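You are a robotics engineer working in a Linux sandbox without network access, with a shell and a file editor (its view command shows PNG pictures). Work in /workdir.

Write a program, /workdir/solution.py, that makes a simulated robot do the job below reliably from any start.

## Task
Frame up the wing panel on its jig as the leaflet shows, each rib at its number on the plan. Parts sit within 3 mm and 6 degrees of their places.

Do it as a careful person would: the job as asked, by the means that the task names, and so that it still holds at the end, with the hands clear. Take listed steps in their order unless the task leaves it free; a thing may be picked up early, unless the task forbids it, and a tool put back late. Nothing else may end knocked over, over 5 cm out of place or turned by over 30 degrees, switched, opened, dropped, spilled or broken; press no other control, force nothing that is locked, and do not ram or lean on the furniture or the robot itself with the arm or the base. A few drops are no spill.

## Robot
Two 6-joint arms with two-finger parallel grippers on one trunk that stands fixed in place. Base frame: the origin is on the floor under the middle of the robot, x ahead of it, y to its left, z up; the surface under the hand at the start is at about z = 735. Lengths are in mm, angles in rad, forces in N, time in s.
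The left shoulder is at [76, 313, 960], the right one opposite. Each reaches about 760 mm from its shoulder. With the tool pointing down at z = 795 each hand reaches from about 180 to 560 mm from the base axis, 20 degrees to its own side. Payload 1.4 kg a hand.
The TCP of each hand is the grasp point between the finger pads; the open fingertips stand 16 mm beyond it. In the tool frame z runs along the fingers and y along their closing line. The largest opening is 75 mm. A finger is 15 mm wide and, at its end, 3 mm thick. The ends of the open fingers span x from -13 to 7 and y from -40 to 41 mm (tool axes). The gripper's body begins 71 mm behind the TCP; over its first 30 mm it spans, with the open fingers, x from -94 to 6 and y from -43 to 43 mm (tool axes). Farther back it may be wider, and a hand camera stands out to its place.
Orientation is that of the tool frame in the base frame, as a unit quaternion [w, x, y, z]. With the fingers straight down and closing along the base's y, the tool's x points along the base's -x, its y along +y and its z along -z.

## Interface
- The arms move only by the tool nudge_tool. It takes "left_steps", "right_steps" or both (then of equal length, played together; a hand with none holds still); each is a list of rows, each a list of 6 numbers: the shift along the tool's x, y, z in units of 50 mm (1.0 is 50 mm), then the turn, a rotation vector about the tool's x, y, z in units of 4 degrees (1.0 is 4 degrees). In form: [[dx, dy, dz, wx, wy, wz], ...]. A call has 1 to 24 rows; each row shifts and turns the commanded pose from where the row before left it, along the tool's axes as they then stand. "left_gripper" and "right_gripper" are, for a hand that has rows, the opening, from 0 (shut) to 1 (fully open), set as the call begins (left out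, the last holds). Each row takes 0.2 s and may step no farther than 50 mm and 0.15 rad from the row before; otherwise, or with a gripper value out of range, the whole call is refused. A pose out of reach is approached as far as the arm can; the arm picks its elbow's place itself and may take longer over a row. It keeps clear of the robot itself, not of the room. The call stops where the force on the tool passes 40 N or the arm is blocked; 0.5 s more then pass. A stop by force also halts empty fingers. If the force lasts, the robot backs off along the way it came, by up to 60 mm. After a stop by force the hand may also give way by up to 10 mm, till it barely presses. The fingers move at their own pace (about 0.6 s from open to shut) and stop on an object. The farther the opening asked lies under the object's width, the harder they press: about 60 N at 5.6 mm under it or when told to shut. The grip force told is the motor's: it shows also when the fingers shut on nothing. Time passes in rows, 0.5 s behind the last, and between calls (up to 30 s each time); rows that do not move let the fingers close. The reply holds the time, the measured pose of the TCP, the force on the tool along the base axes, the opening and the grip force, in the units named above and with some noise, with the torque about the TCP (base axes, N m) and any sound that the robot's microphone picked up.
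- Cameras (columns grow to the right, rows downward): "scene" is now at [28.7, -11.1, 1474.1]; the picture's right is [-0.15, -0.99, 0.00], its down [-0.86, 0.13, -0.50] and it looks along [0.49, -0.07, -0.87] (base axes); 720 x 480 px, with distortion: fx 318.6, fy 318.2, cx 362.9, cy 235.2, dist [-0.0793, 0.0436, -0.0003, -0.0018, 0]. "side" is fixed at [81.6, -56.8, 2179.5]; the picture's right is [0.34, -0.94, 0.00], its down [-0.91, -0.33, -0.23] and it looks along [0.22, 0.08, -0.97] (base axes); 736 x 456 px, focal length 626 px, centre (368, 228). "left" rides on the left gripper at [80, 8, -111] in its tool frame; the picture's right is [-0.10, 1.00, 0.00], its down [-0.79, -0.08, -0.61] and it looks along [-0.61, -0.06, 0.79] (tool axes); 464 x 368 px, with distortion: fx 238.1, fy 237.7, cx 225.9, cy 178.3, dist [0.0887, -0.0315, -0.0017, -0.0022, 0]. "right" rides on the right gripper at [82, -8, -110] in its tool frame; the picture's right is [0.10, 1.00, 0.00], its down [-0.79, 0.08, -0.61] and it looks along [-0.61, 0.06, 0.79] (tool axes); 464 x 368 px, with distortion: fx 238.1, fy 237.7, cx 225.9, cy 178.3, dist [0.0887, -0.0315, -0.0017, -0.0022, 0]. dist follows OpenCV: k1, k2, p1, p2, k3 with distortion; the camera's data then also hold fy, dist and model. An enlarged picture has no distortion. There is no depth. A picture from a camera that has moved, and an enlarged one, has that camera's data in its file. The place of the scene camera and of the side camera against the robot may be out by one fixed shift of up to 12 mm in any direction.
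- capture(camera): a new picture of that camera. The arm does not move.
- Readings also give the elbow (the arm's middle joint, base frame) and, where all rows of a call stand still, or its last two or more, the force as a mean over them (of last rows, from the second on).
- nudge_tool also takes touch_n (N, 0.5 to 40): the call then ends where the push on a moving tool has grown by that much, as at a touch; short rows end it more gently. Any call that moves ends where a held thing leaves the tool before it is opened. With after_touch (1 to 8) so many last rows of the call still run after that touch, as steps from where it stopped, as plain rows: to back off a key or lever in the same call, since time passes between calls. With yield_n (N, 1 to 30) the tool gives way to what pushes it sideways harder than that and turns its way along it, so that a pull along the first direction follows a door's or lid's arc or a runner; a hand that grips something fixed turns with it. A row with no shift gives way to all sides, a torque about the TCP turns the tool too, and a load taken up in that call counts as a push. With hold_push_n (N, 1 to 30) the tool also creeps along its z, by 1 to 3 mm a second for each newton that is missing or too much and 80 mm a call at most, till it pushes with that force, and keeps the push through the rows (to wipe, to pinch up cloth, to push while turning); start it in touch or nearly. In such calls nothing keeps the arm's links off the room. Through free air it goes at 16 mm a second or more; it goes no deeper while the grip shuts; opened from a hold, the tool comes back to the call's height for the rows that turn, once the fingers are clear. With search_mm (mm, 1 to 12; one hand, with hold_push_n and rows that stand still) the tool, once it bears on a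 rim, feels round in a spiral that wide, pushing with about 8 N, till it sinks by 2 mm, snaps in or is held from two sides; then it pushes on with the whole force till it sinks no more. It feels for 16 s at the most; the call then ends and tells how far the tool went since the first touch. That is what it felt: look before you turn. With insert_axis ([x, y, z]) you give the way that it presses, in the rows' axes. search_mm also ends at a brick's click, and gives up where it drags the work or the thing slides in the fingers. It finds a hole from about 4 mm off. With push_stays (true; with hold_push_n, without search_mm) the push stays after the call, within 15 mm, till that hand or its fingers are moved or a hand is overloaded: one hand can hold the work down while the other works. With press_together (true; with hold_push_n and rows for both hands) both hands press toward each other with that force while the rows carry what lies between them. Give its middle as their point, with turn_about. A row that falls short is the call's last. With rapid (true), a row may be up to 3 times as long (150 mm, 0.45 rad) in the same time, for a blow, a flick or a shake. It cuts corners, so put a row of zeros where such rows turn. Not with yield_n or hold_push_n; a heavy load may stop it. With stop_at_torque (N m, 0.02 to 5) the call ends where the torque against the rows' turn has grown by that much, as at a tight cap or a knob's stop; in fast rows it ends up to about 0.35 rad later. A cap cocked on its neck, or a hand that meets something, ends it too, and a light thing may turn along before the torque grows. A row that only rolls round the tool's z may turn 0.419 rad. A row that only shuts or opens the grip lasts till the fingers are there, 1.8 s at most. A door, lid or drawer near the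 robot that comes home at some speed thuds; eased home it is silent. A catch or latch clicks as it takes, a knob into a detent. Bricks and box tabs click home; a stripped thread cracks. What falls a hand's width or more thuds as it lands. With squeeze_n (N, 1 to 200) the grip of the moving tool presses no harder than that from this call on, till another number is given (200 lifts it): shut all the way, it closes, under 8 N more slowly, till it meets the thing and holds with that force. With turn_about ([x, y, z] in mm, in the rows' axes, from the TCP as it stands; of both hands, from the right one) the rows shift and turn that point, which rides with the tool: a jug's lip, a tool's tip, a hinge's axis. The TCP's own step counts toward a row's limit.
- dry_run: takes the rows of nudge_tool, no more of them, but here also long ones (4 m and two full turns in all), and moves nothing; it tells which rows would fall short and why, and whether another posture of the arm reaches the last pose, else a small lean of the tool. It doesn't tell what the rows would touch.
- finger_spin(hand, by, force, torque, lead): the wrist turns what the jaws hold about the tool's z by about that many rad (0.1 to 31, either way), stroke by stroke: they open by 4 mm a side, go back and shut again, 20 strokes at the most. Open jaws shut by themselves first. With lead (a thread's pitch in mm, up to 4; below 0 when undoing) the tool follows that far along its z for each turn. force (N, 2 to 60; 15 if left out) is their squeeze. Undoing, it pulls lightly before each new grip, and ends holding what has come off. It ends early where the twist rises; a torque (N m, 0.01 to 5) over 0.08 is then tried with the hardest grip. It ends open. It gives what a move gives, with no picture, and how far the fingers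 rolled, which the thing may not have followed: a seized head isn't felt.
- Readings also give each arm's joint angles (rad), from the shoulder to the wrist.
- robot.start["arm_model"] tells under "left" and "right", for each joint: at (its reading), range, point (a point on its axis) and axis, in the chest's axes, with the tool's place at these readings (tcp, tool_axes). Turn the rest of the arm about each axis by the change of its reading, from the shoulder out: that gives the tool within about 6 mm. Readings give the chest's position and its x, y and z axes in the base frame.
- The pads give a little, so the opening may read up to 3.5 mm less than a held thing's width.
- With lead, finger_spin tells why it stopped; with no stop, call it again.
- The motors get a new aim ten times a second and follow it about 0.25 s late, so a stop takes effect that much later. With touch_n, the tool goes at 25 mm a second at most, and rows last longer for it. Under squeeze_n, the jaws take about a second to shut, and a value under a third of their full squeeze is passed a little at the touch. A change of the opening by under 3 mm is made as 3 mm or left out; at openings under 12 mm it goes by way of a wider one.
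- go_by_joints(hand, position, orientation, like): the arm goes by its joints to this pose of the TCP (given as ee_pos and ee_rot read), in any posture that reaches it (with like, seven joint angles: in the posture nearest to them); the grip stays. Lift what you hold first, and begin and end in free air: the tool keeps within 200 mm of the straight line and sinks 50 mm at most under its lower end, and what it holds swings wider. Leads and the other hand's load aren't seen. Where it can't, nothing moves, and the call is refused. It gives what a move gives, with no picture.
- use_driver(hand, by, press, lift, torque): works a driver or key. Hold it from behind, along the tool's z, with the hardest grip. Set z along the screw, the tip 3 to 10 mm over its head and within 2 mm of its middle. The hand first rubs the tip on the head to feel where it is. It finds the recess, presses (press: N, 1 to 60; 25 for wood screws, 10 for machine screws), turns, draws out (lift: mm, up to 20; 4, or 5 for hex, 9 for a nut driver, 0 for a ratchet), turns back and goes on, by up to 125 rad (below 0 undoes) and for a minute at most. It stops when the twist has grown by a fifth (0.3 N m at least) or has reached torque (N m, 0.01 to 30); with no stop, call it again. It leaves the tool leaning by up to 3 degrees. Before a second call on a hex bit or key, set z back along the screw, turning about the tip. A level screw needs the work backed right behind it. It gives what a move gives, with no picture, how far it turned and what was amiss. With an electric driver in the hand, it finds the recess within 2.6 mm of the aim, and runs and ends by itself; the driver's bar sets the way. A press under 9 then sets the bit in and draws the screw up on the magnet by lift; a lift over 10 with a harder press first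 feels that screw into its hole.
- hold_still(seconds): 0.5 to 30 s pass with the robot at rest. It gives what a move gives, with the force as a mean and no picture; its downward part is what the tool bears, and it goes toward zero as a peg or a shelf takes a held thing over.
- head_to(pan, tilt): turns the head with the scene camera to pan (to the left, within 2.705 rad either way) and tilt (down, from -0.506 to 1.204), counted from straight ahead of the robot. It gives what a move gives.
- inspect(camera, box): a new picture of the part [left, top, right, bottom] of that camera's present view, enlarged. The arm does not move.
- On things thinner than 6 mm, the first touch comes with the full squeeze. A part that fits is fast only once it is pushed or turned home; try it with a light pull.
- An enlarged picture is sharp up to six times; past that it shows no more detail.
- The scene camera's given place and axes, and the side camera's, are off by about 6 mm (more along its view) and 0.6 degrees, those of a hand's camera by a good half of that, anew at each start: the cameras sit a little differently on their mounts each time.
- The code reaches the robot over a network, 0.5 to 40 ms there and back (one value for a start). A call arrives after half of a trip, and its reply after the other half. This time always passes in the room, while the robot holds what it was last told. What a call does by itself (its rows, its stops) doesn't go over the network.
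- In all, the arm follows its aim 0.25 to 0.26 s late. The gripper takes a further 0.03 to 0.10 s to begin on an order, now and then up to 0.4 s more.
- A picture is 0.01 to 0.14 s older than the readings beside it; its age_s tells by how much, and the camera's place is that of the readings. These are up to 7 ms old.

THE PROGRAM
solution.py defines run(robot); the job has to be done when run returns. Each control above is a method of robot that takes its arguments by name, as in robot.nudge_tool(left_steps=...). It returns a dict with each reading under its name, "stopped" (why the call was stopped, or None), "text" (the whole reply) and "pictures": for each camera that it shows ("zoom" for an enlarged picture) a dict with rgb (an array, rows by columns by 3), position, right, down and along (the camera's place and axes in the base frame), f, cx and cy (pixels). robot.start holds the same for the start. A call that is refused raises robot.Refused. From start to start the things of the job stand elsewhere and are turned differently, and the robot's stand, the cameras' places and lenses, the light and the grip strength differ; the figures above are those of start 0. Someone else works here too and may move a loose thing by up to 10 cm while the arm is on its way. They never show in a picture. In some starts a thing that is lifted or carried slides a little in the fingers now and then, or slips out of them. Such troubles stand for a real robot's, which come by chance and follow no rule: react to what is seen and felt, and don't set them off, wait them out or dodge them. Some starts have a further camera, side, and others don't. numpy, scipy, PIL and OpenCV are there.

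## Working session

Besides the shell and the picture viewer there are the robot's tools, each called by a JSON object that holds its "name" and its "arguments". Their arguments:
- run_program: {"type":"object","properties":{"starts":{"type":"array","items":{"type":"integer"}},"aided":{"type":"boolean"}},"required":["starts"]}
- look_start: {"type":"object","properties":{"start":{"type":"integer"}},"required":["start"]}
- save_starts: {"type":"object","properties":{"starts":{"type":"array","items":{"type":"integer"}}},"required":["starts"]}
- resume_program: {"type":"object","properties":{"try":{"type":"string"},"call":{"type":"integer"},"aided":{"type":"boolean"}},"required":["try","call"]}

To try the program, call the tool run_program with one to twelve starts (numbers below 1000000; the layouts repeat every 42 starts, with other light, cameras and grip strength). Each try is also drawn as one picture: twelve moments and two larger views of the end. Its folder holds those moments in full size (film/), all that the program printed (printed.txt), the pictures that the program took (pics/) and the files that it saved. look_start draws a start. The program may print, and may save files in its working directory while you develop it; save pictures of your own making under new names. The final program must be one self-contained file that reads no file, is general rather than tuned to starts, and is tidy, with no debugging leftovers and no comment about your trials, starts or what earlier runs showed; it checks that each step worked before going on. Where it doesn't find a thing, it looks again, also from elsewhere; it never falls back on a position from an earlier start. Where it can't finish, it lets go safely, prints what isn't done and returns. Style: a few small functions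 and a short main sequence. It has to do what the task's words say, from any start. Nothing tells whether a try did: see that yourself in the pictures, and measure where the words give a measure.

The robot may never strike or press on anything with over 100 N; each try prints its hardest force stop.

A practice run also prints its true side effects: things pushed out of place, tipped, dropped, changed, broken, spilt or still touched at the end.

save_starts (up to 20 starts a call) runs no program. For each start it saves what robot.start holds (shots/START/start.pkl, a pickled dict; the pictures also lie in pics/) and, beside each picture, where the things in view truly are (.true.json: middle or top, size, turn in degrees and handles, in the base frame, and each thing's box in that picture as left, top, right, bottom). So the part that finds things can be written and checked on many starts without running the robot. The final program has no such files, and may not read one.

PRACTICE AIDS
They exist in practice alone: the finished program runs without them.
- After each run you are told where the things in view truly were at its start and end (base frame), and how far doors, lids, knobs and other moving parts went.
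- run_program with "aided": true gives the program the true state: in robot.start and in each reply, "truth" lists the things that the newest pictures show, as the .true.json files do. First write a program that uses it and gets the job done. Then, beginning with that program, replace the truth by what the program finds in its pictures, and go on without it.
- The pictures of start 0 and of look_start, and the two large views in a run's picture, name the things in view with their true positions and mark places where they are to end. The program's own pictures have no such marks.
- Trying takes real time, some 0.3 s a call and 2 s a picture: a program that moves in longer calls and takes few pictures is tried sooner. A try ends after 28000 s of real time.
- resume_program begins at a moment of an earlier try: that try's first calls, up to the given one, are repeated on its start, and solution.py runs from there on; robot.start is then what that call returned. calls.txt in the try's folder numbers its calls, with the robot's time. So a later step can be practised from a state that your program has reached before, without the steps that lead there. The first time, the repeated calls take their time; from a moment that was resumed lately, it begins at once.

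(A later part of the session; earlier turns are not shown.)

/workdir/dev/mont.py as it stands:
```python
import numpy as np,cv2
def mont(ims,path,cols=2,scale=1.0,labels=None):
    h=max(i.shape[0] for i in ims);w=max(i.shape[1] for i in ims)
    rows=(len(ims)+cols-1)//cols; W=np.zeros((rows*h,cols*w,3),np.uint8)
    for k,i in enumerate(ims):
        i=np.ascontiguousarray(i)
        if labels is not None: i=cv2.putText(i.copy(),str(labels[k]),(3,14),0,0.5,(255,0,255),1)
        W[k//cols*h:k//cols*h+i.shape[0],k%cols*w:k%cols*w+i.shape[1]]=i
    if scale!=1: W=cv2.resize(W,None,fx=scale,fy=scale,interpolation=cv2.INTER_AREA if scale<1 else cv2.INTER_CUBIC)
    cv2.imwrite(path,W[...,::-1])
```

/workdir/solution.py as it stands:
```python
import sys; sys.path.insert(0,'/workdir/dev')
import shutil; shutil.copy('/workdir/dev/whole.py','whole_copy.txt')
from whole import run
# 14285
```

```bash
cd /workdir; cat src/e_bench.py
```

```text
from d_arm import *
# ---------------------------------------------------------------- the kit and the bench

CALIBRATION_POSES = [((-20, 100, 130), 0, 0, 0), ((-20, 120, 60), -70, 15, 0), ((0, 150, 60), 10, 25, 0),
                     ((-50, 40, 70), -20, 0, 15), ((10, 10, 60), -45, 25, -15), ((-40, 150, 70), 40, -10, 0),
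                     ((-60, 60, 50), -100, 10, 0)]


class Part:
    """A part that is long along its own x and is taken by its two sides.

    place: where it belongs. grasp: where the fingertips go, in its own frame. entry: how far above its place
    it first meets something. floor: how low the fingertips may go there. pose: where it was last seen.
    """

    def __init__(self, name, shape, place, grasp, entry, floor=0.0):
        self.name, self.shape, self.place, self.grasp = name, shape, place, np.array(grasp, float)
        self.entry, self.floor, self.pose, self.done = entry, floor, None, False
        low, high = shape.corners.min(0), shape.corners.max(0)
        (self.length, self.width, self.height), self.middle = high - low, (low + high) / 2
        self.foot = shape.corners[shape.corners[:, 2] < 0.1]
        self.long = self.length > 300

    def off(self, pose, goal):
        """The largest distance of its foot from the goal: sideways, and in height."""
        error = carry(pose, self.foot) - carry(goal, self.foot)
        return np.abs(error[:, :2]).max(), np.abs(error[:, 2]).max()

    def stretch(self, pose, start, end):
        """Its corners, with the ends cut off at these places along it."""
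        return carry(pose, np.clip(self.shape.corners, (start, -np.inf, -np.inf), (end, np.inf, np.inf)))


def kit():
    """The parts in the leaflet's order."""
    def spanwise(x, y, yaw, z=0.0, slope=0.0):
        return frame((x, y, z), yaw * DEG * Z) @ frame(turn=slope * Y)

    return [
        Part("leading edge", strip_shape(192.2, 4.5, 0.049, (9.3, 17.45), (6.7, 12.6)),
             spanwise(leading(6) - 4.5, 5.8, -87.18), (0, 0, 2), 12.4),
        Part("trailing edge", strip_shape(193.06, 10.94, -0.105, (7.15, 2), (7.15, 2)),
             spanwise(trailing(6) + 11, 5.8, -96.03), (0, 0, -2), 12.4),
        Part("spar web", web_shape(), spanwise(SPAR_X, 9.9, -90), (-14, 0, 4), 12.4),
        *(Part(f"rib W{k + 1}", rib_shape(k), frame((SPAR_X, station(k), 0)), (14, 0, rib_height(k) - 9), web_height(station(k)))
          for k in range(9)),
        Part("top spar", Shape().plate(box(-3, 3, 0, 6, 0.75), 0, -186, 186, ORANGE),
             spanwise(SPAR_X, 11.7, -90, web_height(11.7), 0.0202), (-21, 0, -3), 6),
        Part("tip block", tip_shape(), frame((-17.93, -173.05, 0)), (0, -23.5, 7.5), 17.5, floor=17)]


def mat_outline(view):
    """The outline in the picture of the largest green surface."""
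    toned = tones(cv2.blur(view.rgb, (3, 3)))
    green = (toned[..., 2] > 0.22) & (toned[..., 2] + toned[..., 1] > 0.05)
    green = cv2.morphologyEx(green.astype(np.uint8), cv2.MORPH_OPEN, np.ones((3, 3), np.uint8))
    joined = cv2.morphologyEx(green, cv2.MORPH_CLOSE, np.ones((15, 15), np.uint8))
    hulls = [cv2.convexHull(c)[:, 0] for c in cv2.findContours(joined, cv2.RETR_EXTERNAL, cv2.CHAIN_APPROX_SIMPLE)[0]]
    if not hulls or max(map(cv2.contourArea, hulls)) < 0.05 * green.size:
        raise Trouble("the green mat is not in view")
    return max(hulls, key=cv2.contourArea)


def mat_shape(view):
    outline = cv2.approxPolyDP(mat_outline(view), 2, True)[:, 0]
    return Shape().plate(view.on_plane(outline, MAT_Z)[:, :2], 2, MAT_Z - 2, MAT_Z - 0.5, MAT)


def patches(view):
    """Outlines of the bright things that lie on the mat, the largest first."""
    mat = cv2.erode(cv2.fillPoly(np.zeros(view.size[::-1], np.uint8), [mat_outline(view)], 1), np.ones((3, 3), np.uint8)) > 0
    toned = tones(view.rgb)
    light, warm, green = np.moveaxis(toned - np.median(toned[mat & (toned[..., 2] > 0.22)], 0), -1, 0)
    bright = mat & (green < -0.22) & (warm + np.maximum(light, 0) > 0.56)
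    outlines = cv2.findContours(bright.astype(np.uint8), cv2.RETR_EXTERNAL, cv2.CHAIN_APPROX_NONE)[0]
    return sorted((o[:, 0].astype(np.float32) for o in outlines if len(o) > 50), key=cv2.contourArea, reverse=True)


def lie(view, outline, height):
    """The length of an outline on the plane at this height, and its two poses there."""
    middle, sides, turn = cv2.minAreaRect(view.on_plane(outline, height)[:, :2].astype(np.float32))
    turn += 90 * (sides[1] > sides[0])
    return max(sides), [frame((*middle, height), (turn + flip) * DEG * Z) for flip in (0, 180)]


class Bench:
    """What is known of the jig, the parts and the two arms, in the jig's frame."""

    def __init__(self, robot):
        self.robot, self.jig, self.parts = robot, jig_shape(), kit()
        self.arms = [Arm(robot, side) for side in ("left", "right")]
        self.eye, self.known = frame(-JIG_TOP * Z), False    # eye: what corrects the head camera's told pose
        self.head, self.mat, self.lane = np.eye(4), None, None
        for arm in self.arms:
            arm.base = self.eye

    def other(self, arm):
        return self.arms[arm is self.arms[0]]

    def built(self, but=None):
        """The jig and the parts that are in place."""
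        return [(self.jig, np.eye(4))] + [(p.shape, p.pose) for p in self.parts if p.done and p is not but]

    def loose(self, but=None):
        return [(p.shape, p.pose) for p in self.parts if not p.done and p.pose is not None and p is not but]

    def backdrop(self):
        """The mat and the hands."""
        return [(self.mat, np.eye(4))] + [arm.body() for arm in self.arms]

    def head_view(self, points=None):
        picture = enlarged(self.robot, "scene", self.eye @ self.head, points)
        self.head = camera_pose(picture)
        return View(picture, self.eye @ self.head)

    def survey(self):
        """Finds the jig and the loose parts with the head's camera."""
        for arm in self.arms:
            arm.park()
        for part in self.parts:
            part.pose = part.pose if part.done else None
        whole = self.head_view()
        view = self.head_view(padded(whole.on_plane(mat_outline(whole), MAT_Z), 20))
        outlines = patches(view)
        if not outlines:
            raise Trouble("nothing is seen on the mat")
        self.mat = mat_shape(view)
        self.find_jig(view, outlines[0])
        view.pose = self.eye @ self.head
        self.mat = mat_shape(view)
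        self.find_parts(view, outlines[1:])

    def find_jig(self, overview, outline):
        view = self.head_view(padded(overview.on_plane(outline, 0), 15))
        spread = [6, 6, 0.01, 0.01, 0.01, 1.5] if self.known else [6, 6, 12, 1, 1, 1.5]
        guesses = [pose @ frame(turn=np.pi / 2 * Z) for pose in lie(overview, outline, 0)[1]]
        fits = [Fit([view], [(s, guess @ p) for s, p in self.built()], [(self.mat, frame(-30 * Z))], guess, spread) for guess in guesses]
        fit, guess = max(zip(fits, guesses), key=lambda pair: pair[0].support)
        note('jig', [f.support for f in fits], twist(fit.move @ guess), fit=fit)  #DEV
        if fit.support < 0.4:
            raise Trouble("the jig is not found")
        change = inv(fit.move @ guess)
        level = frame(turn=np.arctan2(change[1, 0], change[0, 0]) * Z)
        level[:3, 3] = carry(change, view.pose[:3, 3]) - carry(level, view.pose[:3, 3])
        self.eye, self.known = change @ self.eye, True
        for arm in self.arms:
            arm.base = level @ arm.base

    def find_parts(self, overview, outlines):
        """Tries each loose part on each outline of about its length, and pairs them off by how well they fit."""
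        low, high = self.mat.corners.min(0), self.mat.corners.max(0)
        tiles = [self.head_view(padded(low + (high - low) * (x, y, 1), 130))
                 for x in (0.25, 0.8) for y in (0.125, 0.375, 0.625, 0.875)]
        wanted, others = [p for p in self.parts if not p.done], self.built() + self.backdrop()
        support, poses = np.zeros((len(wanted), len(outlines))), {}
        for (i, part), (j, outline) in itertools.product(enumerate(wanted), enumerate(outlines)):
            for rest in (MAT_Z, RAIL_Z)[:1 + part.long]:
                length, guesses = lie(overview, outline, rest + part.height / 2)
                for guess in guesses if -9 < length - part.length < 18 else []:
                    pose = guess @ frame(-part.middle)
                    fit = Fit(tiles, [(part.shape, pose)], others, guess, [4, 4, 0.7, 0.2, 0.2, 400 / part.length])
                    if fit.support > support[i, j]:
                        support[i, j], poses[i, j] = fit.support, fit.move @ pose
        note('parts\n', support)  #DEV
        for i, j in zip(*linear_sum_assignment(-support)):
            if support[i, j] > 0.45:
                wanted[i].pose = poses[i, j]
                note(wanted[i].name, support[i, j], deg(twist(poses[i, j])))  #DEV

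    def register(self, arm, view, things, others, shift, turn):
        """Corrects a hand's view, and that hand's pose, by things whose places are known."""
        fit = Fit([view], things, others + self.backdrop(), view.pose, [shift] * 3 + [turn] * 3)
        note('   register', fit.support, fit.count, deg(twist(inv(view.pose) @ inv(fit.move) @ view.pose)), fit=fit)  #DEV
        if fit.support < 0.35:
            raise Trouble(f"the {arm.side} hand does not see what it should")
        view.pose, arm.local = inv(fit.move) @ view.pose, inv(fit.move) @ arm.local

    def calibrate(self, arm):
        """Learns where the fingertips and the hand's camera truly are, from views of the jig."""
        sightings, base = [], arm.base
        for (x, y, z), yaw, pitch, roll in CALIBRATION_POSES:
            goal = tool_pose((x, arm.sign * y, z), arm.sign * yaw, pitch, arm.sign * roll)
            if arm.reach(goal) is None:
                continue
            arm.go(goal, opening=FULL_OPENING)
            arm.settle(goal, tries=1)
            if not sightings:
                arm.find_fingertips(self.built() + [(self.mat, np.eye(4))])
                mount = arm.mount
            view = arm.look()
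            self.register(arm, view, self.built(), [], *((12, 3) if len(sightings) < 2 else (4, 1)))
            sightings.append((arm.q, view.pose))
            arm.calibrate(sightings, base, mount)
        arm.park()

    def locate(self, part, arm):
        """Measures a loose part from the hand above it."""
        view = arm.look()
        self.register(arm, view, self.built() + self.loose(), [], 3, 0.6)
        pivot = part.pose @ frame(part.grasp)
        fit = Fit([view], [(part.shape, part.pose)], self.built() + self.loose(part) + self.backdrop(), pivot, [2, 2, 0.3, 0.2, 0.1, 1])
        note('  locate', fit.support, fit.count, deg(twist(inv(pivot) @ fit.move @ pivot)), 'doubt', deg(fit.doubt), fit=fit)  #DEV
        if fit.support < 0.45:
            raise Trouble(f"the {part.name} is not where it was")
        part.pose = fit.move @ part.pose

    def sight(self, part, arm, spread):
        """Measures a part over the jig with both hands' cameras."""
        views = []
        for hand in (arm, self.other(arm)):
            pose = arm.pose() @ arm.grip if arm.held else part.pose
            along, camera = carry(inv(pose), [hand.pose()[:3, 3], (hand.pose() @ hand.mount)[:3, 3]])[:, 0]
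            ends = sorted((along, camera)) if hand is arm else (along - 80, along + 80)
            views.append(hand.look(padded(np.r_[part.stretch(pose, *ends), part.stretch(part.place, *ends)], 20)))
            self.register(hand, views[-1], self.built(), self.loose(part) + [(part.shape, pose)], 2.5, 0.5)
        pivot = pose @ frame((carry(inv(pose), arm.pose()[:3, 3])[0], *part.middle[1:]))
        fit = Fit(views, [(part.shape, pose)], self.built() + self.loose(part) + self.backdrop(), pivot, spread)
        note('  sight', part.name, fit.support, fit.count, 'moved', deg(twist(inv(pivot) @ fit.move @ pivot)), 'doubt', deg(fit.doubt), fit=fit)  #DEV
        if fit.support < 0.4:
            raise Trouble(f"the {part.name} is not where it should be")
        part.pose = fit.move @ pose
        note('  at', deg(gap(part.place, part.pose)))  #DEV
        if arm.held:
            arm.grip = inv(arm.pose()) @ part.pose
```

```bash
cd /workdir; cat src/f_job.py; cat dev/devlog.py dev/mk.sh dev/vf.py
```

```text
from e_bench import *
# ---------------------------------------------------------------- picking and placing

OPEN_BY = 15.0      # how much wider than a part the fingers open


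def grips(part):
    """Ways to hold a part, as its pose in the tool's frame, each with a cost that grows with the tool's lean."""
    shifts, rolls = ((0, 45, -45, 90, -90), range(-36, 37, 6)) if part.long else ((0,), range(-10, 11, 5))
    ways = [(abs(shift) / 4 + (pitch - 5) / 2 + 3 * abs(roll),
             inv(tool_pose(part.grasp + shift * X, yaw, pitch, roll) @ frame(-FINGERTIPS)))
            for shift, yaw, pitch, roll in itertools.product(shifts, (0, 180), (5, 15, 25, 33), rolls)]
    return sorted(ways, key=lambda way: way[0])


def can_hold(arm, grip, pose):
    """Whether the arm reaches a part at this pose with some room to spare, and can lift it."""
    tool = pose @ inv(grip)
    outward = unit((tool[:3, 3] - carry(arm.base, arm.points[0])) * (1, 1, 0))
    return all(arm.reach(frame(6 * outward + up * Z) @ tool) is not None for up in (30, 0))


def gripped(part, grip):
    """The grip once the fingers have shut: they centre a part, and square a narrow one."""
    pivot = carry(grip, (carry(inv(grip), FINGERTIPS)[0], *part.middle[1:]))
    turn = np.cross(grip[:3, 1], Y * np.sign(grip[1, 1]))
    turn = unit(turn) * np.arcsin(norm(turn)) * (part.width < 10)
    return frame(pivot * (1, 0, 1), turn) @ frame(-pivot) @ grip


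def best_move(arms, part, start, goal):
    """The cheapest (cost, arm, grip) that takes a part from one pose to another; the cost is infinite if none does."""
    for cost, grip in grips(part):
        for arm in arms:
            if can_hold(arm, grip, start) and can_hold(arm, gripped(part, grip), goal):
                return cost, arm, grip
    return np.inf, None, None


def plan(bench, part):
    """The arm, grip and goal of a part's next move: to its place, or to a stand from where it can be taken there."""
    arms = sorted(bench.arms, key=lambda arm: -arm.sign * carry(inv(arm.base), part.place[:3, 3])[1])
    cost, arm, grip = best_move(arms, part, part.pose, part.place)
    best = cost, arm, grip, part.place
    if cost > 30 and not part.long and bench.lane is not None:
        for along, turn in itertools.product((0, -50, 50), (0, np.pi)):
            stand = bench.lane @ frame(along * X, turn * Z) @ frame(-part.middle * (1, 1, 0))
            cost, arm, grip = best_move(arms, part, part.pose, stand)
            if cost + 30 < best[0]:
                cost += 30 + best_move(arms, part, stand, part.place)[0]
                best = min(best, (cost, arm, grip, stand), key=lambda move: move[0])
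    if best[1] is None:
        raise Trouble(f"the {part.name} is out of reach")
    note('plan', part.name, best[0], best[1].side, deg(twist(inv(best[2]) @ DOWN)), deg(twist(best[3])))  #DEV
    return best[1:]


def pick(bench, part, arm, grip):
    """Looks at a part from just above it, takes it and lifts it."""
    def above(height):
        return frame(height * Z) @ part.pose @ inv(grip)

    clear = part.height - part.grasp[2]
    arm.travel(above(clear + 15), opening=part.width + OPEN_BY)
    arm.settle(above(clear + 15), tries=1)
    bench.locate(part, arm)
    arm.settle(above(clear + 6), tolerance=2.0)
    bench.locate(part, arm)
    arm.lower(above(clear + 6), clear + 6)
    arm.fingers(0)
    note('  closed', arm.width, arm.reply[arm.side + '_finger_force'], deg(twist(inv(grip) @ inv(arm.pose()) @ part.pose)))  #DEV
    if not part.width - 3.8 < arm.width < part.width + 7:
        raise Trouble(f"the {part.name} is not between the fingers")
    arm.held, arm.grip = part, gripped(part, inv(arm.pose()) @ part.pose)
    arm.go(frame(25 * Z) @ arm.pose(), step=5)


def let_go(arm, part):
    arm.fingers(part.width + OPEN_BY)
    arm.held = None
    arm.go(frame(25 * Z) @ arm.pose(), step=6)


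def set_down(bench, part, arm, stand):
    """Stands a held part on the mat."""
    hover = frame(8 * Z) @ stand @ inv(arm.grip)
    arm.travel(frame(10 * Z) @ hover)
    arm.settle(hover, tolerance=2)
    arm.lower(hover, 10)
    part.pose = stand
    let_go(arm, part)


def watch(helper, part):
    """Brings the free hand to where its camera sees the part's place from the side."""
    point = carry(part.place, part.grasp)[:2] + (0, helper.sign * 150 * part.long)
    yaws, backs = ((15, 35), (50, 80, 110)) if part.long else ((80, 60), (145, 175, 205, 240))
    for back, pitch, yaw in itertools.product(backs, (20, 30), yaws):
        goal = tool_pose((*point, 60), -helper.sign * yaw)
        goal = tool_pose(carry(goal, back * X), -helper.sign * yaw, pitch)
        if helper.reach(goal) is not None:
            helper.travel(goal, opening=FULL_OPENING)
            return helper.settle(goal, tries=1)
    raise Trouble(f"the {helper.side} hand cannot see the place of the {part.name}")


def place(bench, part, arm):
    """Lines a held part up just above its place, lowers it, and lets go once it is down."""
    def above(height):
        return frame(height * Z) @ part.place @ inv(arm.grip)

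    hover = part.entry + 2.5
    arm.travel(above(hover + 15))
    watch(bench.other(arm), part)
    arm.settle(above(hover + 15), tries=1)
    bench.sight(part, arm, [3, 1, 3, 6 if part.long else 2, 2, 1])
    for _ in range(5):
        for _ in range(4):
            arm.settle(above(hover))
            bench.sight(part, arm, [1.5, 1, 1.5, 1.5, 1, 0.5])
            aside, height = part.off(part.pose, frame(hover * Z) @ part.place)
            note('  hover off', aside, height)  #DEV
            if aside < 0.7 and height < 2.5:
                break
        tips = carry(above(0), fingertip_shape(arm.width).corners)[:, 2].min()
        rest = max(part.floor - tips, 0)
        arm.lower(above(hover), hover - rest + 1.5)
        bench.sight(part, arm, [1.5, 1, 2, 1.5, 1.5, 0.5])
        aside, height = part.off(part.pose, frame(rest * Z) @ part.place)
        note('  down off', aside, height, 'rest', rest)  #DEV
        if aside < 1.5 and height < 3:
            break
        arm.go(frame(hover * Z) @ arm.pose(), step=5)
    else:
        raise Trouble(f"the {part.name} does not go in")
    let_go(arm, part)
    bench.sight(part, arm, [1, 1, 1 + rest, 1.5, 1, 0.5])
    aside, height = part.off(part.pose, part.place)
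    part.done = aside < 2 and height < 2
    note('PLACED', part.name, part.done, aside, height)  #DEV


def build(bench, part):
    """Takes one part to its place."""
    for _ in range(4):
        if part.pose is None:
            bench.survey()
        arm, grip, goal = plan(bench, part)
        bench.other(arm).park(400, 130)
        if part.name == "spar web" and bench.lane is None:
            bench.lane = part.pose
        arm.local = np.eye(4)
        pick(bench, part, arm, grip)
        if goal is part.place:
            place(bench, part, arm)
        else:
            set_down(bench, part, arm, goal)
        if part.done:
            return
    raise Trouble(f"the {part.name} is not in its place")


def run(robot):
    robot = spy(robot)  #DEV
    bench = Bench(robot)
    robot.head_to(pan=0.0, tilt=1.05)
    bench.survey()
    for arm in bench.arms:
        bench.calibrate(arm)
    finish(bench)


def finish(bench):
    for part in bench.parts:
        if not part.done:
            checkpoint(bench, part.name)  #DEV
            build(bench, part)
    for arm in bench.arms:
        arm.park()
import numpy as np, cv2, os, pickle, time
np.set_printoptions(precision=2,suppress=True,linewidth=220)
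N=[0]; T0=time.time(); SAVE=[True]
def deg(t): return np.array(t)*[1,1,1,57.3,57.3,57.3]
def overlay(fit,s=1.5,gamma=.8):
    out=[];k=0
    for v,r in getattr(fit,'used',[]):
        im=cv2.resize((255*(v.rgb/255)**gamma).astype(np.uint8),None,fx=s,fy=s,interpolation=cv2.INTER_CUBIC)
        for p,b,w in zip(v.project(r[:,:3]),fit.belief[k:k+len(r)],r[:,6]):
            cv2.circle(im,tuple(np.round(((p+.5)*s-.5)*16).astype(int)),12,((0,160,0) if w>.5 else (0,200,255)) if b>.5 else (255,0,0),-1,cv2.LINE_AA,4)
        k+=len(r); out.append(im)
    return out
def note(*a,fit=None):
    tag=''
    if fit is not None:
        N[0]+=1; tag='[f%d]'%N[0]
        if SAVE[0]:
            os.makedirs('dbg',exist_ok=True)
            pickle.dump(getattr(fit,'args',None),open('dbg/f%d.pkl'%N[0],'wb'))
    print(*[('%.2f'%x if isinstance(x,(float,np.floating)) else np.array(x) if isinstance(x,list) else x) for x in a],tag,flush=True)
def checkpoint(bench,tag):
    r=bench.robot
    if not SAVE[0]: return
    os.makedirs('dbg',exist_ok=True)
    for o in [bench]+bench.arms: o.robot=None
    pickle.dump((bench,r.start),open('dbg/%s.pkl'%tag.replace(' ','_'),'wb'))
    for o in [bench]+bench.arms: o.robot=r
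    print('== checkpoint',tag,'calls',r._n,'robot time',max(a.reply['time'] for a in bench.arms),'real %.0f cpu %.0f'%(time.time()-T0,time.process_time()),flush=True)
def resume(robot,path):
    bench,start=pickle.load(open(path,'rb'))
    class R:
        def __getattr__(s,k): return getattr(robot,k)
    r=R(); r.start=start; r.Refused=robot.Refused
    for o in [bench]+bench.arms: o.robot=r
    return bench
class spy:
    def __init__(s,robot,start=None):
        s._r=robot; s.start=start or robot.start; s.Refused=robot.Refused; s._seen={}; s._n=0
    def __getattr__(s,k):
        f=getattr(s._r,k)
        def call(**a):
            r=f(**a); s._n+=1
            for t in r.get('truth') or []:
                key=t['name'] if t['name']!='numbered rib' else 'rib%d'%(1+round((152-max(t['size']))/7))
                v=np.array(t['centre']+[t['yaw'],t['tilt']]); o=s._seen.get(key); s._seen[key]=v
                if o is not None:
                    d=v-o; d[3]=(d[3]+180)%360-180
                    if np.abs(d).max()>0.5 and key!='green project board': print('        TRUTH',key,v,'change',d)
            if r.get('stopped'): print('        STOPPED',r['stopped'])
            if 'sound' in r['text'].lower() or 'heard' in r['text'].lower(): print('        SOUND',[l for l in r['text'].split('\n') if 'sound' in l.lower() or 'heard' in l.lower()])
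            return r
        return call
def resume(robot,path):
    bench,start=pickle.load(open(path,'rb'))
    r=spy(robot,start)
    for o in [bench]+bench.arms: o.robot=r
    return bench
#!/bin/bash
# makes solution.py one file from src/, with the log lines kept (dev) or dropped (final)
cd /workdir
python3 - "$@" <<'P'
import sys,glob,re
mode=sys.argv[1] if len(sys.argv)>1 else 'dev'
out=''
for f in sorted(glob.glob('src/[a-z]_*.py')):
    for l in open(f):
        if re.match(r'from [a-z]_\w+ import \*',l): continue
        if '#DEV' in l and mode=='final': continue
        out+=l
if mode!='final': out="import sys; sys.path.insert(0,'/workdir/dev')\n"+out
if mode=='resume': out+="\n\ndef run(robot):\n    finish(resume(robot,'/workdir/runs/%s/dbg/%s.pkl'))\n"%(sys.argv[2],sys.argv[3])
if mode=='extra': out+='\n\n'+open(sys.argv[2]).read()
if mode=='final': open('solution.py','w').write(out)
else:
    open('dev/whole.py','w').write(out)
    open('solution.py','w').write("import sys; sys.path.insert(0,'/workdir/dev')\nimport shutil; shutil.copy('/workdir/dev/whole.py','whole_copy.txt')\nfrom whole import run\n# %d\n"%(hash(out)%100000))
P
"""vf.py RUN n n n ... : refit and draw"""
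import sys,pickle,glob
sys.path.insert(0,'/workdir/dev')
from whole import *
from devlog import overlay
from mont import mont
def load(run,n):
    d=glob.glob('/workdir/runs/%s*'%run)[0]
    vs,things,others,pivot,spread=pickle.load(open('%s/dbg/f%s.pkl'%(d,n),'rb'))
    views=[View(dict(rgb=rgb,f=f,cx=c[0]+.5,cy=c[1]+.5),pose) for rgb,pose,f,c in vs]
    return views,things,others,pivot,spread
if __name__=='__main__':
    ims=[];lab=[]; s=1.0; cols=3
    for n in sys.argv[2:]:
        if n[0]=='s': s=float(n[1:]); continue
        if n[0]=='c': cols=int(n[1:]); continue
        raw=n[0]=='r'; a=load(sys.argv[1],n.lstrip('r'))
        if raw: o=[cv2.resize((255*(v.rgb/255)**.8).astype(np.uint8),None,fx=s,fy=s,interpolation=cv2.INTER_CUBIC) for v in a[0]]
        else:
            f=Fit(*a); print(n,'%.2f'%f.support,f.count,deg(twist(inv(a[3])@f.move@a[3]))); o=overlay(f,s)
        ims+=o; lab+=[n]*len(o)
    mont(ims,'/workdir/pics/m.png',min(cols,len(ims)),labels=lab)
```

```bash
cd /workdir; dev/mk.sh; python3 -c "import sys; sys.path.insert(0,'dev'); import whole"; cat runs/019_start0/printed.txt | tail -60; ls runs/019_start0 runs/019_start0/dbg
```

```text
 [-0.42  1.42 -0.06  0.58 -0.01 -0.32]
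 [-0.4  -0.64 -0.02  0.53  0.06  0.38]
 [ 0.2   0.33  0.08 -1.25 -0.57 -0.16]
 [ 0.36 -0.32 -0.06 -0.2   0.41  0.82]
 [ 0.46 -0.69  0.01 -0.26 -0.21 -0.3 ]] 
      settle [-0.53 -1.82 -0.3  -0.18 -0.07 -0.06] [-1.49 -3.55  7.48 -2.92  3.22 -0.7 ] 
   register 0.85 716 [ 0.92  0.52  1.38 -0.1  -0.16 -0.05] [f23]
calibrated [-10.53  22.15  -4.06  43.36 -38.84 -34.13   0.    -1.56  -7.21   0.    -0.     0.  ] [ 1.11 -0.12  0.19 -0.34 -0.02  0.58  0.27  0.59  0.09] 
 [[ 0.1   0.    0.18 -0.31 -0.08 -0.15]
 [-0.21  1.22  0.08  0.53  0.24 -0.28]
 [-0.35 -0.77 -0.07  0.49 -0.11  0.41]
 [ 0.36  0.14  0.19 -1.34 -0.53 -0.19]
 [ 0.59 -0.7   0.03 -0.2   0.45  0.88]
 [ 0.48 -0.54  0.01 -0.52 -0.31 -0.28]
 [-0.88  0.74 -0.39  0.29 -0.13 -0.25]] 
== checkpoint leading edge robot time 161.1 real 220 cpu 55
plan leading edge 116 right [  4.82  -6.51  15.88  37.06 -35.53 167.15] [-80.     5.8    0.     0.     0.   -87.19] 
      settle [-1.   -0.78  1.04 -0.33  0.17  0.14] [ 0.36 -2.4  -1.8  10.16  2.   -3.78] 
      settle [ 1.17 -0.04  1.47  0.15 -0.25 -0.03] [-1.06 -1.55 -0.58 -2.84 -0.5  -0.38] 
      settle [ 0.27 -1.47  0.49 -0.14 -0.02 -0.01] [-1.94 -2.29  2.2   1.32  0.86 -2.77] 
  pick 0.91 35 [-0.27  2.61 -0.85  0.07  0.03 -0.1 ] doubt [3.99 1.14 2.66 0.29 0.49 0.3 ] [f24]
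      settle [ 1.17 -1.06  4.25  0.01 -0.25  0.08] [-2.33 -7.14 -1.19  4.99 -0.48 -4.29] 
      settle [ 1.07 -1.09  1.23 -0.05 -0.33 -0.02] [-1.64 -4.66  6.56 -6.21  2.17 -2.92] 
      settle [-0.61 -1.04 -2.39  0.04  0.26 -0.12] [-1.65  1.35  5.2  -3.07 -2.07  1.91] 
  pick 0.91 35 [-0.26  0.23 -1.52  0.06  0.03 -0.01] doubt [3.99 1.19 2.54 0.29 0.49 0.32] [f25]
      settle [ 1.42 -1.45  2.91  0.07 -0.06  0.04] [-3.8  -2.   -7.18  8.18 -3.03 -3.4 ] 
      settle [-1.51 -0.87 -2.08 -0.33  0.21 -0.32] [ 1.56 -0.6   7.13 -1.12  6.74  4.23] 
      settle [-0.47  0.15 -0.93 -0.09 -0.07  0.18] [ 0.79 -1.39  6.69 -5.14  0.33 -3.01] 
  pick 0.91 36 [-0.2   0.5  -1.04  0.05  0.02  0.01] doubt [3.99 1.18 2.55 0.29 0.49 0.31] [f26]
      settle [-2.35 -2.94 -2.85 -0.43  0.43 -0.04] [-1.7  -5.64 18.25 -2.14  2.17 -2.57] 
      settle [ 1.5  -0.54  3.84  0.09 -0.34 -0.  ] [-1.73 -5.67 -1.5   1.58  0.26 -2.26] 
      settle [ 2.77  1.48  4.25  0.37 -0.4  -0.11] [ -0.41   3.58 -20.11   7.06  -1.16   2.6 ] 
  pick 0.91 33 [-0.12  0.13 -0.65  0.03  0.01 -0.01] doubt [3.99 1.11 2.64 0.29 0.49 0.3 ] [f27]
      lower [ 0.22  1.62  1.25  0.04 -0.13 -0.33] [2.6 0.6 3.1] 
  closed 8.20 59.70 [ 1.54 -1.41  2.74 -0.51  0.07  0.26] 
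      settle [-1.6   1.71 -1.81  0.09  0.38 -0.21] [-3.67  1.75  6.05 -2.11 -4.5  -6.2 ] 
      settle [-1.01 -2.85 -2.3  -0.73  0.32  0.14] [-1.8   3.08  1.11  8.82  1.01 -5.85] 
   register 0.77 644 [ 0.16 -0.77 -0.26 -0.07  0.18 -0.05] [f28]
   register 0.76 615 [-0.08 -1.06  0.81 -0.28 -0.02 -0.05] [f29]
  sight leading edge 0.33 42 moved [-1.2  -1.38  0.24 -8.17  4.13 -1.62] doubt [0.16 0.44 0.4  1.01 0.17 0.28] [f30]
Traceback (most recent call last):
  File "/workdir/dev/whole.py", line 1104, in run
    finish(bench)
    ~~~~~~^^^^^^^
  File "/workdir/dev/whole.py", line 1111, in finish
    build(bench, part)
    ~~~~~^^^^^^^^^^^^^
  File "/workdir/dev/whole.py", line 1090, in build
    place(bench, part, arm)
    ~~~~~^^^^^^^^^^^^^^^^^^
  File "/workdir/dev/whole.py", line 1051, in place
    bench.sight(part, arm, [3, 1, 3, 6 if part.long else 2, 2, 1])
    ~~~~~~~~~~~^^^^^^^^^^^^^^^^^^^^^^^^^^^^^^^^^^^^^^^^^^^^^^^^^^^
  File "/workdir/dev/whole.py", line 925, in sight
    raise Trouble(f"the {part.name} is not where it should be")
whole.Trouble: the leading edge is not where it should be
runs/019_start0:
calls.txt
dbg
film
film.png
pics
printed.txt
solution.py
whole_copy.txt

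runs/019_start0/dbg:
f1.pkl
f10.pkl
f11.pkl
f12.pkl
f13.pkl
f14.pkl
f15.pkl
f16.pkl
f17.pkl
f18.pkl
f19.pkl
f2.pkl
f20.pkl
f21.pkl
f22.pkl
f23.pkl
f24.pkl
f25.pkl
f26.pkl
f27.pkl
f28.pkl
f29.pkl
f3.pkl
f30.pkl
f4.pkl
f5.pkl
f6.pkl
f7.pkl
f8.pkl
f9.pkl
leading_edge.pkl
```

View /workdir/start0/pics/000_scene.png

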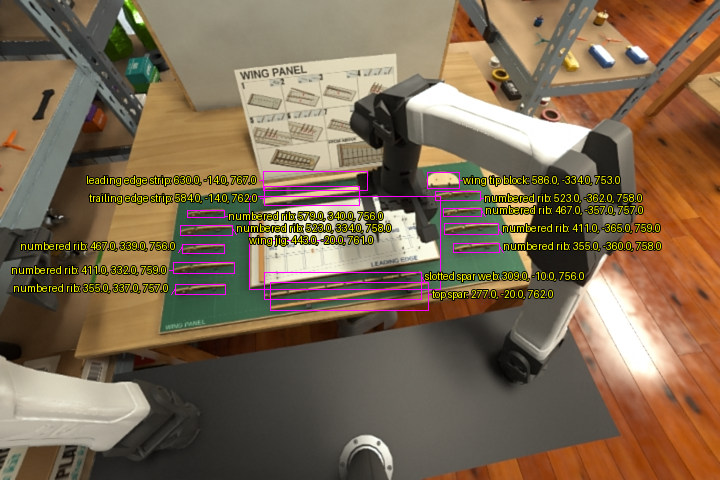

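```bash
cd /workdir; dev/mk.sh resume 019_start0 leading_edge; sed -n 60,68p runs/019_start0/calls.txt | cut -c1-150
```

```text
60 150.9 s nudge_tool
61 153.4 s nudge_tool
62 153.5 s inspect
63 160.4 s nudge_tool
64 161.1 s nudge_tool
65 165.0 s nudge_tool
66 170.6 s nudge_tool
67 171.3 s nudge_tool
68 174.1 s nudge_tool
```

{"name": "resume_program", "arguments": {"try": "019_start0", "call": 64, "aided": true}}

```text
start 0: the program crashed; ended at 401 s after 134 calls; force stops 0; side effects: wp leading is still touched; picture: runs/020_start0/film.png
truly, at the start (base frame, mm): wing jig middle [443.0, -20.0, 761.0], turned -90.0 degrees; leading edge strip middle [630.0, -14.0, 767.0], turned -93.0 degrees; trailing edge strip middle [584.0, -14.0, 762.0], turned -84.0 degrees; slotted spar web middle [309.0, -10.0, 756.0], turned -90.0 degrees; numbered rib middle [411.0, -365.0, 759.0], turned -180.0 degrees; numbered rib middle [411.0, 332.0, 759.0], turned 180.0 degrees; numbered rib middle [523.0, -362.0, 758.0], turned 180.0 degrees; numbered rib middle [523.0, 334.0, 758.0], turned 180.0 degrees; numbered rib middle [355.0, -360.0, 758.0], turned -180.0 degrees; numbered rib middle [355.0, 337.0, 757.0], turned -180.0 degrees; numbered rib middle [467.0, -357.0, 757.0], turned 180.0 degrees; numbered rib middle [467.0, 339.0, 756.0], turned 180.0 degrees; numbered rib middle [579.0, 340.0, 756.0], turned 180.0 degrees; top spar middle [277.0, -20.0, 762.0], turned -90.0 degrees; wing tip block middle [586.0, -334.0, 753.0], turned -4.0 degrees; carbon arm middle [199.0, 684.0, 952.0], turned 3.0 degrees
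truly, at the end (base frame, mm): wing jig middle [443.0, -20.0, 761.0], turned -90.0 degrees; leading edge strip middle [357.0, -16.0, 787.0], turned -89.0 degrees; trailing edge strip middle [593.0, -15.0, 762.0], turned -89.0 degrees; slotted spar web middle [309.0, -10.0, 756.0], turned -90.0 degrees; numbered rib middle [411.0, -365.0, 759.0], turned 180.0 degrees; numbered rib middle [411.0, 332.0, 759.0], turned 180.0 degrees; numbered rib middle [523.0, -362.0, 758.0], turned 180.0 degrees; numbered rib middle [523.0, 334.0, 758.0], turned 180.0 degrees; numbered rib middle [355.0, -360.0, 758.0], turned 180.0 degrees; numbered rib middle [355.0, 337.0, 757.0], turned 180.0 degrees; numbered rib middle [467.0, -357.0, 757.0], turned 180.0 degrees; numbered rib middle [467.0, 339.0, 756.0], turned 180.0 degrees; numbered rib middle [579.0, 340.0, 756.0], turned 180.0 degrees; top spar middle [277.0, -20.0, 762.0], turned -90.0 degrees; wing tip block middle [586.0, -334.0, 753.0], turned -4.0 degrees; green project board middle [455.0, -20.0, 747.0], turned -90.0 degrees
5]
  sight leading edge 0.65 87 moved [-0.26  0.12  0.12 -0.1   0.04 -0.01] doubt [0.09 0.17 0.28 0.83 0.13 0.13] [f76]
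  at [-0.46 -2.95 14.01 -0.29  0.32 -0.16] 
  hover off 2.98 1.83 
        TRUTH leading edge strip [362. -18. 784. -89.   1.] change [ 1. -2. -2.  0.  0.]
      settle [ 1.72 -2.14 -2.19 -0.36  0.04 -0.19] [-5.09  7.37 -4.02  2.8   3.86 -3.69] 
        TRUTH leading edge strip [361. -18. 785. -89.   1.] change [-1.  0.  1.  0.  0.]
      settle [-0.11 -1.39 -1.07 -0.04 -0.03  0.06] [-2.57  0.44  4.39 -2.78 -0.37 -4.23] 
        TRUTH leading edge strip [360. -16. 786. -89.   2.] change [-1.  2.  1.  0.  1.]
      settle [-0.68 -0.15 -0.79  0.08  0.2   0.06] [-0.7   1.95  1.13 -0.66 -3.56 -0.69] 
   register 0.82 784 [ 0.12 -0.08  0.09  0.   -0.04  0.  ] [f77]
   register 0.82 744 [-0.02 -0.01 -0.1   0.   -0.    0.01] [f78]
  sight leading edge 0.74 90 moved [ 0.15 -0.   -0.38 -2.31  0.14  0.24] doubt [0.09 0.15 0.29 0.52 0.13 0.12] [f79]
  at [-1.17 -2.53 13.22  0.05  2.48  0.34] 
  hover off 2.61 2.48 
        TRUTH leading edge strip [360. -13. 779. -89.   1.] change [ 0.  3. -7.  0. -1.]
      lower [-1.    2.52  5.54  0.32  0.51 -0.05] [ 0.3 -2.2  8.5] 
   register 0.81 754 [-0.15  0.24 -0.28 -0.11  0.03  0.05] [f80]
        TRUTH leading edge strip [360. -13. 779. -89.   2.] change [0. 0. 0. 0. 1.]
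   register 0.81 768 [-0.21  0.02 -0.02  0.    0.02  0.01] [f81]
  sight leading edge 0.72 98 moved [-0.19 -0.25  0.07  2.63 -0.19 -0.09] doubt [0.09 0.14 0.28 0.7  0.13 0.11] [f82]
  at [-1.11  0.43  6.59  0.34 -2.03 -0.04] 
  down off 1.23 4.99 rest 2.55 
        TRUTH leading edge strip [357. -16. 787. -89.   1.] change [-3. -3.  8.  0. -1.]
Traceback (most recent call last):
  File "/workdir/dev/whole.py", line 1124, in run
    finish(resume(robot,'/workdir/runs/019_start0/dbg/leading_edge.pkl'))
    ~~~~~~^^^^^^^^^^^^^^^^^^^^^^^^^^^^^^^^^^^^^^^^^^^^^^^^^^^^^^^^^^^^^^^
  File "/workdir/dev/whole.py", line 1118, in finish
    build(bench, part)
    ~~~~~^^^^^^^^^^^^^
  File "/workdir/dev/whole.py", line 1096, in build
    place(bench, part, arm)
    ~~~~~^^^^^^^^^^^^^^^^^^
  File "/workdir/dev/whole.py", line 1076, in place
    raise Trouble(f"the {part.name} does not go in")
whole.Trouble: the leading edge does not go in
```

```bash
cd /workdir; head -90 runs/020_start0/printed.txt | cut -c1-190
```

```text
== checkpoint leading edge calls 0 robot time 161.1 real 135 cpu 1
plan leading edge 68.00 right [  7.03  -4.94  15.58  49.12 -26.26 165.82] [-80.     5.8    0.     0.     0.   -87.19] 
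      settle [-1.1  -1.35 -0.93 -0.21  0.19  0.09] [-1.01 -2.86  7.04  1.62  0.3  -3.43] 
   register 0.79 792 [ 2.49  1.74  0.38 -0.05  0.01  0.14] [f1]
  locate 0.91 44 [-0.06 -0.17 -0.02  0.03  0.   -0.06] doubt [2.   0.17 0.3  0.2  0.1  0.18] [f2]
      settle [-0.07 -0.47  1.82 -0.11 -0.01  0.11] [-0.46 -2.48 -2.98  7.17  0.19 -3.13] 
   register 0.78 726 [-0.23  0.47  0.44  0.01  0.02  0.02] [f3]
  locate 0.91 35 [-0.04 -0.11 -0.01  0.02  0.    0.02] doubt [2.   0.19 0.3  0.2  0.1  0.2 ] [f4]
      lower [-0.03  0.06 -1.06 -0.18  0.35 -0.61] [-5.  -2.5  2.5] 
        TRUTH leading edge strip [ 629.  -14.  767. -104.   17.] change [ -1.   0.   0. -11.  17.]
        TRUTH trailing edge strip [588. -14. 764. -86.   1.] change [ 4.  0.  2. -2.  1.]
  closed 8.20 60.20 [ 0.53 -0.92  1.99  0.    0.15  0.54] 
        TRUTH leading edge strip [ 625.  -15.  777. -104.   16.] change [-4. -1. 10.  0. -1.]
        TRUTH trailing edge strip [593. -15. 762. -89.   0.] change [ 5. -1. -2. -3. -1.]
        TRUTH leading edge strip [362. -19. 797. -90.   3.] change [-263.   -4.   20.   14.  -13.]
      settle [-1.56  1.22 -1.18  0.18  0.4  -0.22] [-1.61  1.87  2.43  2.75 -2.9  -4.84] 
        TRUTH leading edge strip [364. -18. 798. -90.   2.] change [ 2.  1.  1.  0. -1.]
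      settle [-0.3  -1.99 -1.27 -0.21  0.11 -0.04] [-2.98  0.75  3.56  0.77  0.78 -3.03] 
   register 0.83 843 [-1.37 -2.04 -1.46  0.2  -0.16 -0.11] [f5]
   register 0.82 724 [-0.2  -1.08  0.64 -0.24 -0.05 -0.08] [f6]
  sight leading edge 0.61 78 moved [-2.68  0.41  0.28  3.94 -1.96 -1.04] doubt [0.09 0.17 0.3  0.89 0.15 0.12] [f7]
  at [ 3.   -4.05 26.39 -2.18 -4.11 -1.1 ] 
        TRUTH leading edge strip [362. -18. 786. -89.   3.] change [ -2.   0. -12.   1.   1.]
      settle [-0.23 -2.   -0.87 -0.15  0.17 -0.04] [-3.71  0.56  2.32  2.83 -0.41 -3.47] 
        TRUTH leading edge strip [362. -17. 787. -89.   3.] change [0. 1. 1. 0. 0.]
      settle [-0.37 -0.64 -0.04 -0.1   0.08 -0.22] [-0.33 -1.59  2.56 -0.67  1.61  3.69] 
        TRUTH leading edge strip [363. -15. 786. -89.   3.] change [ 1.  2. -1.  0.  0.]
      settle [ 0.37  1.07 -1.29 -0.18 -0.17 -0.01] [ 3.55  4.67 -2.46 -4.22  5.15  2.76] 
   register 0.81 753 [-0.42  0.55 -0.38  0.01 -0.01  0.04] [f8]
   register 0.81 724 [-0.27 -0.04  0.35 -0.03  0.02 -0.  ] [f9]
  sight leading edge 0.76 93 moved [ 0.15  0.44 -0.14 -0.63 -0.38 -0.14] doubt [0.08 0.15 0.28 0.79 0.12 0.11] [f10]
  at [ 1.28 -1.64 13.64 -0.58  0.5  -0.12] 
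  hover off 1.68 3.15 
        TRUTH leading edge strip [360. -19. 785. -89.   3.] change [-3. -4. -1.  0.  0.]
      settle [-0.92 -2.43 -1.21 -0.14  0.35 -0.07] [-4.43  0.69  3.86  3.53 -2.41 -3.06] 
        TRUTH leading edge strip [362. -16. 786. -89.   2.] change [ 2.  3.  1.  0. -1.]
      settle [ 0.22 -0.22 -0.2  -0.11 -0.07 -0.09] [ 0.23  0.01  0.44 -1.04  2.67  1.29] 
   register 0.82 769 [-0.08 -0.27 -0.   -0.03 -0.01  0.  ] [f11]
   register 0.81 740 [-0.05  0.03 -0.04  0.01 -0.    0.01] [f12]
  sight leading edge 0.74 98 moved [ 0.02  0.3   0.01 -1.12 -0.12 -0.03] doubt [0.1  0.16 0.28 0.62 0.12 0.12] [f13]
  at [ 0.51 -2.56 14.08 -0.28  1.05 -0.06] 
  hover off 2.57 1.68 
        TRUTH leading edge strip [359. -20. 784. -89.   2.] change [-3. -4. -2.  0.  0.]
      settle [-1.87 -3.55 -2.53 -0.37  0.23 -0.13] [-3.41 -0.71 11.78 -2.96  2.38 -2.31] 
        TRUTH leading edge strip [361. -16. 787. -89.   1.] change [ 2.  4.  3.  0. -1.]
      settle [ 0.32  0.13  0.35 -0.07 -0.04  0.12] [ 0.24  0.56 -3.39  4.36  0.75 -2.52] 
   register 0.82 779 [ 0.01  0.04 -0.09 -0.03 -0.01 -0.04] [f14]
   register 0.81 730 [-0.02  0.15 -0.29 -0.   -0.   -0.01] [f15]
  sight leading edge 0.68 84 moved [ 0.3  -0.13 -0.18  0.69 -0.13 -0.12] doubt [0.09 0.17 0.29 0.89 0.14 0.13] [f16]
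  at [ 0.42 -2.46 14.71 -0.13 -0.74  0.05] 
  hover off 2.47 0.80 
        TRUTH leading edge strip [359. -16. 785. -89.   2.] change [-2.  0. -2.  0.  1.]
      settle [-1.46 -0.66 -1.22 -0.19  0.2   0.19] [ 0.9   1.84  1.62  2.87 -0.13 -2.95] 
        TRUTH leading edge strip [361. -18. 786. -89.   2.] change [ 2. -2.  1.  0.  0.]
      settle [ 0.47 -2.35 -1.06 -0.03  0.12 -0.27] [-5.83  0.36  4.55 -2.39 -1.01 -0.92] 
        TRUTH leading edge strip [361. -16. 786. -89.   2.] change [0. 2. 0. 0. 0.]
      settle [-0.07  0.09 -0.47 -0.18  0.02  0.04] [ 1.23  2.13 -2.41  2.47  2.35 -0.17] 
   register 0.82 763 [-0.06  0.05  0.09  0.02  0.01  0.01] [f17]
   register 0.81 744 [-0.01 -0.04 -0.02  0.01 -0.01  0.  ] [f18]
  sight leading edge 0.69 90 moved [-0.    0.04 -0.22 -0.64  0.02 -0.05] doubt [0.09 0.18 0.28 0.74 0.14 0.14] [f19]
  at [-0.17 -2.16 13.55 -0.21  0.72  0.05] 
  hover off 2.17 2.01 
        TRUTH leading edge strip [361. -13. 779. -89.   2.] change [ 0.  3. -7.  0.  0.]
      lower [ 0.04  2.33  5.5   0.17  0.46 -0.47] [ 1.1 -2.6  6.2] 
   register 0.81 733 [ 0.1   0.37 -0.07 -0.07 -0.07  0.06] [f20]
   register 0.82 750 [-0.35 -0.27 -0.06 -0.01  0.01  0.05] [f21]
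  sight leading edge 0.76 103 moved [-0.22 -0.33  0.28 -2.62  0.26  0.53] doubt [0.1  0.13 0.26 0.63 0.12 0.1 ] [f22]
  at [-0.93  0.5   6.85  0.35  3.17  0.1 ] 
  down off 1.24 6.15 rest 2.65 
        TRUTH leading edge strip [358. -16. 789. -89.   2.] change [-3. -3. 10.  0.  0.]
        TRUTH leading edge strip [363. -18. 785. -89.   1.] change [ 5. -2. -4.  0. -1.]
      settle [ 1.45 -1.52 -0.56 -0.16  0.21 -0.2 ] [-5.33  4.19 -5.82  7.18 -0.62 -2.  ] 
        TRUTH leading edge strip [361. -18. 785. -89.   1.] change [-2.  0.  0.  0.  0.]
      settle [-0.03 -1.32 -0.78  0.05 -0.06 -0.04] [-2.86 -0.89  6.02 -5.43 -0.94 -2.3 ] 
        TRUTH leading edge strip [362. -18. 785. -89.   1.] change [1. 0. 0. 0. 0.]
      settle [ 0.36 -1.16 -0.57 -0.1  -0.    0.05] [-2.57  1.06  0.28  1.67  0.07 -4.3 ] 
   register 0.82 798 [ 0.13 -0.47  0.17  0.06  0.06 -0.07] [f23]
        TRUTH leading edge strip [361. -18. 785. -89.   1.] change [-1.  0.  0.  0.  0.]
   register 0.80 729 [ 0.21  0.13  0.08  0.01 -0.05 -0.04] [f24]
  sight leading edge 0.73 93 moved [ 0.22  0.17 -0.22  2.88 -0.29 -0.45] doubt [0.09 0.15 0.29 0.77 0.14 0.12] [f25]
  at [ 0.89 -3.89 12.69 -0.31 -2.88 -0.27] 
  hover off 3.95 3.94 
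        TRUTH leading edge strip [362. -18. 785. -89.   2.] change [1. 0. 0. 0. 1.]
      settle [ 0.68 -2.27 -1.54 -0.21  0.13 -0.25] [-5.    3.07  1.18  0.48  1.31 -1.37] 
        TRUTH leading edge strip [361. -17. 788. -89.   2.] change [-1.  1.  3.  0.  0.]
      settle [-0.5  -0.65  1.1   0.04  0.   -0.  ] [-0.9  -5.11  3.32  1.78 -0.86 -0.74] 
        TRUTH leading edge strip [361. -16. 785. -89.   2.] change [ 0.  1. -3.  0.  0.]
      settle [-0.32 -0.02 -1.51 -0.01  0.26 -0.03] [-0.58  5.32 -1.55 -0.34 -2.39  0.84] 
   register 0.82 774 [-0.44  0.11  0.09 -0.06  0.02  0.03] [f26]
   register 0.81 743 [-0.19  0.19 -0.12  0.01  0.03 -0.  ] [f27]
```

View /workdir/runs/020_start0/film.png

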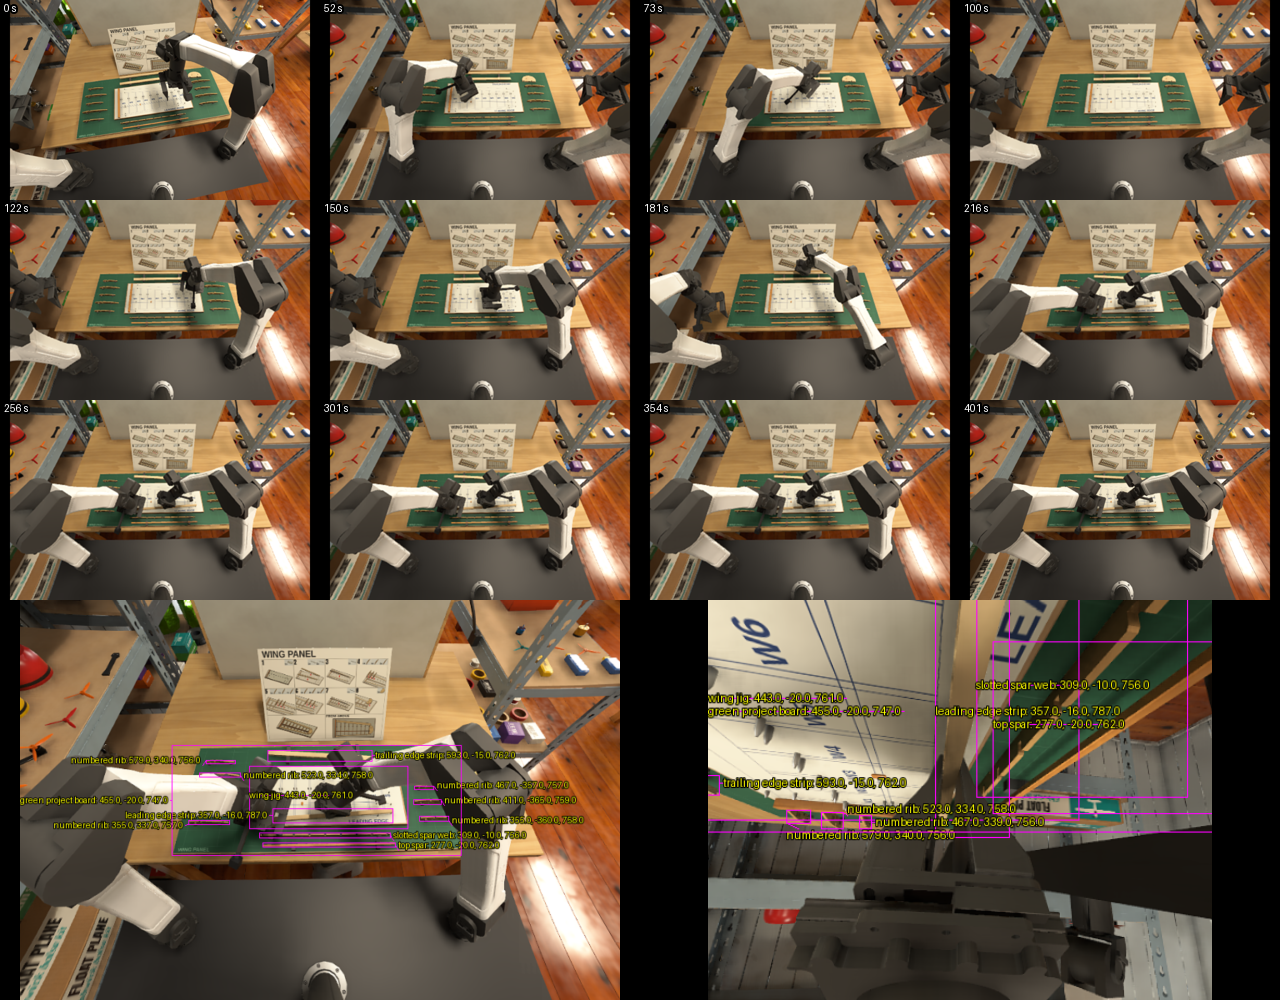

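```bash
cd /workdir/dev; python3 vf.py 020 22 r22 s1.3 c2
```

```text
22 0.75 92 [ 0.02 -0.24  0.01 -1.55  0.17  0.28]
```

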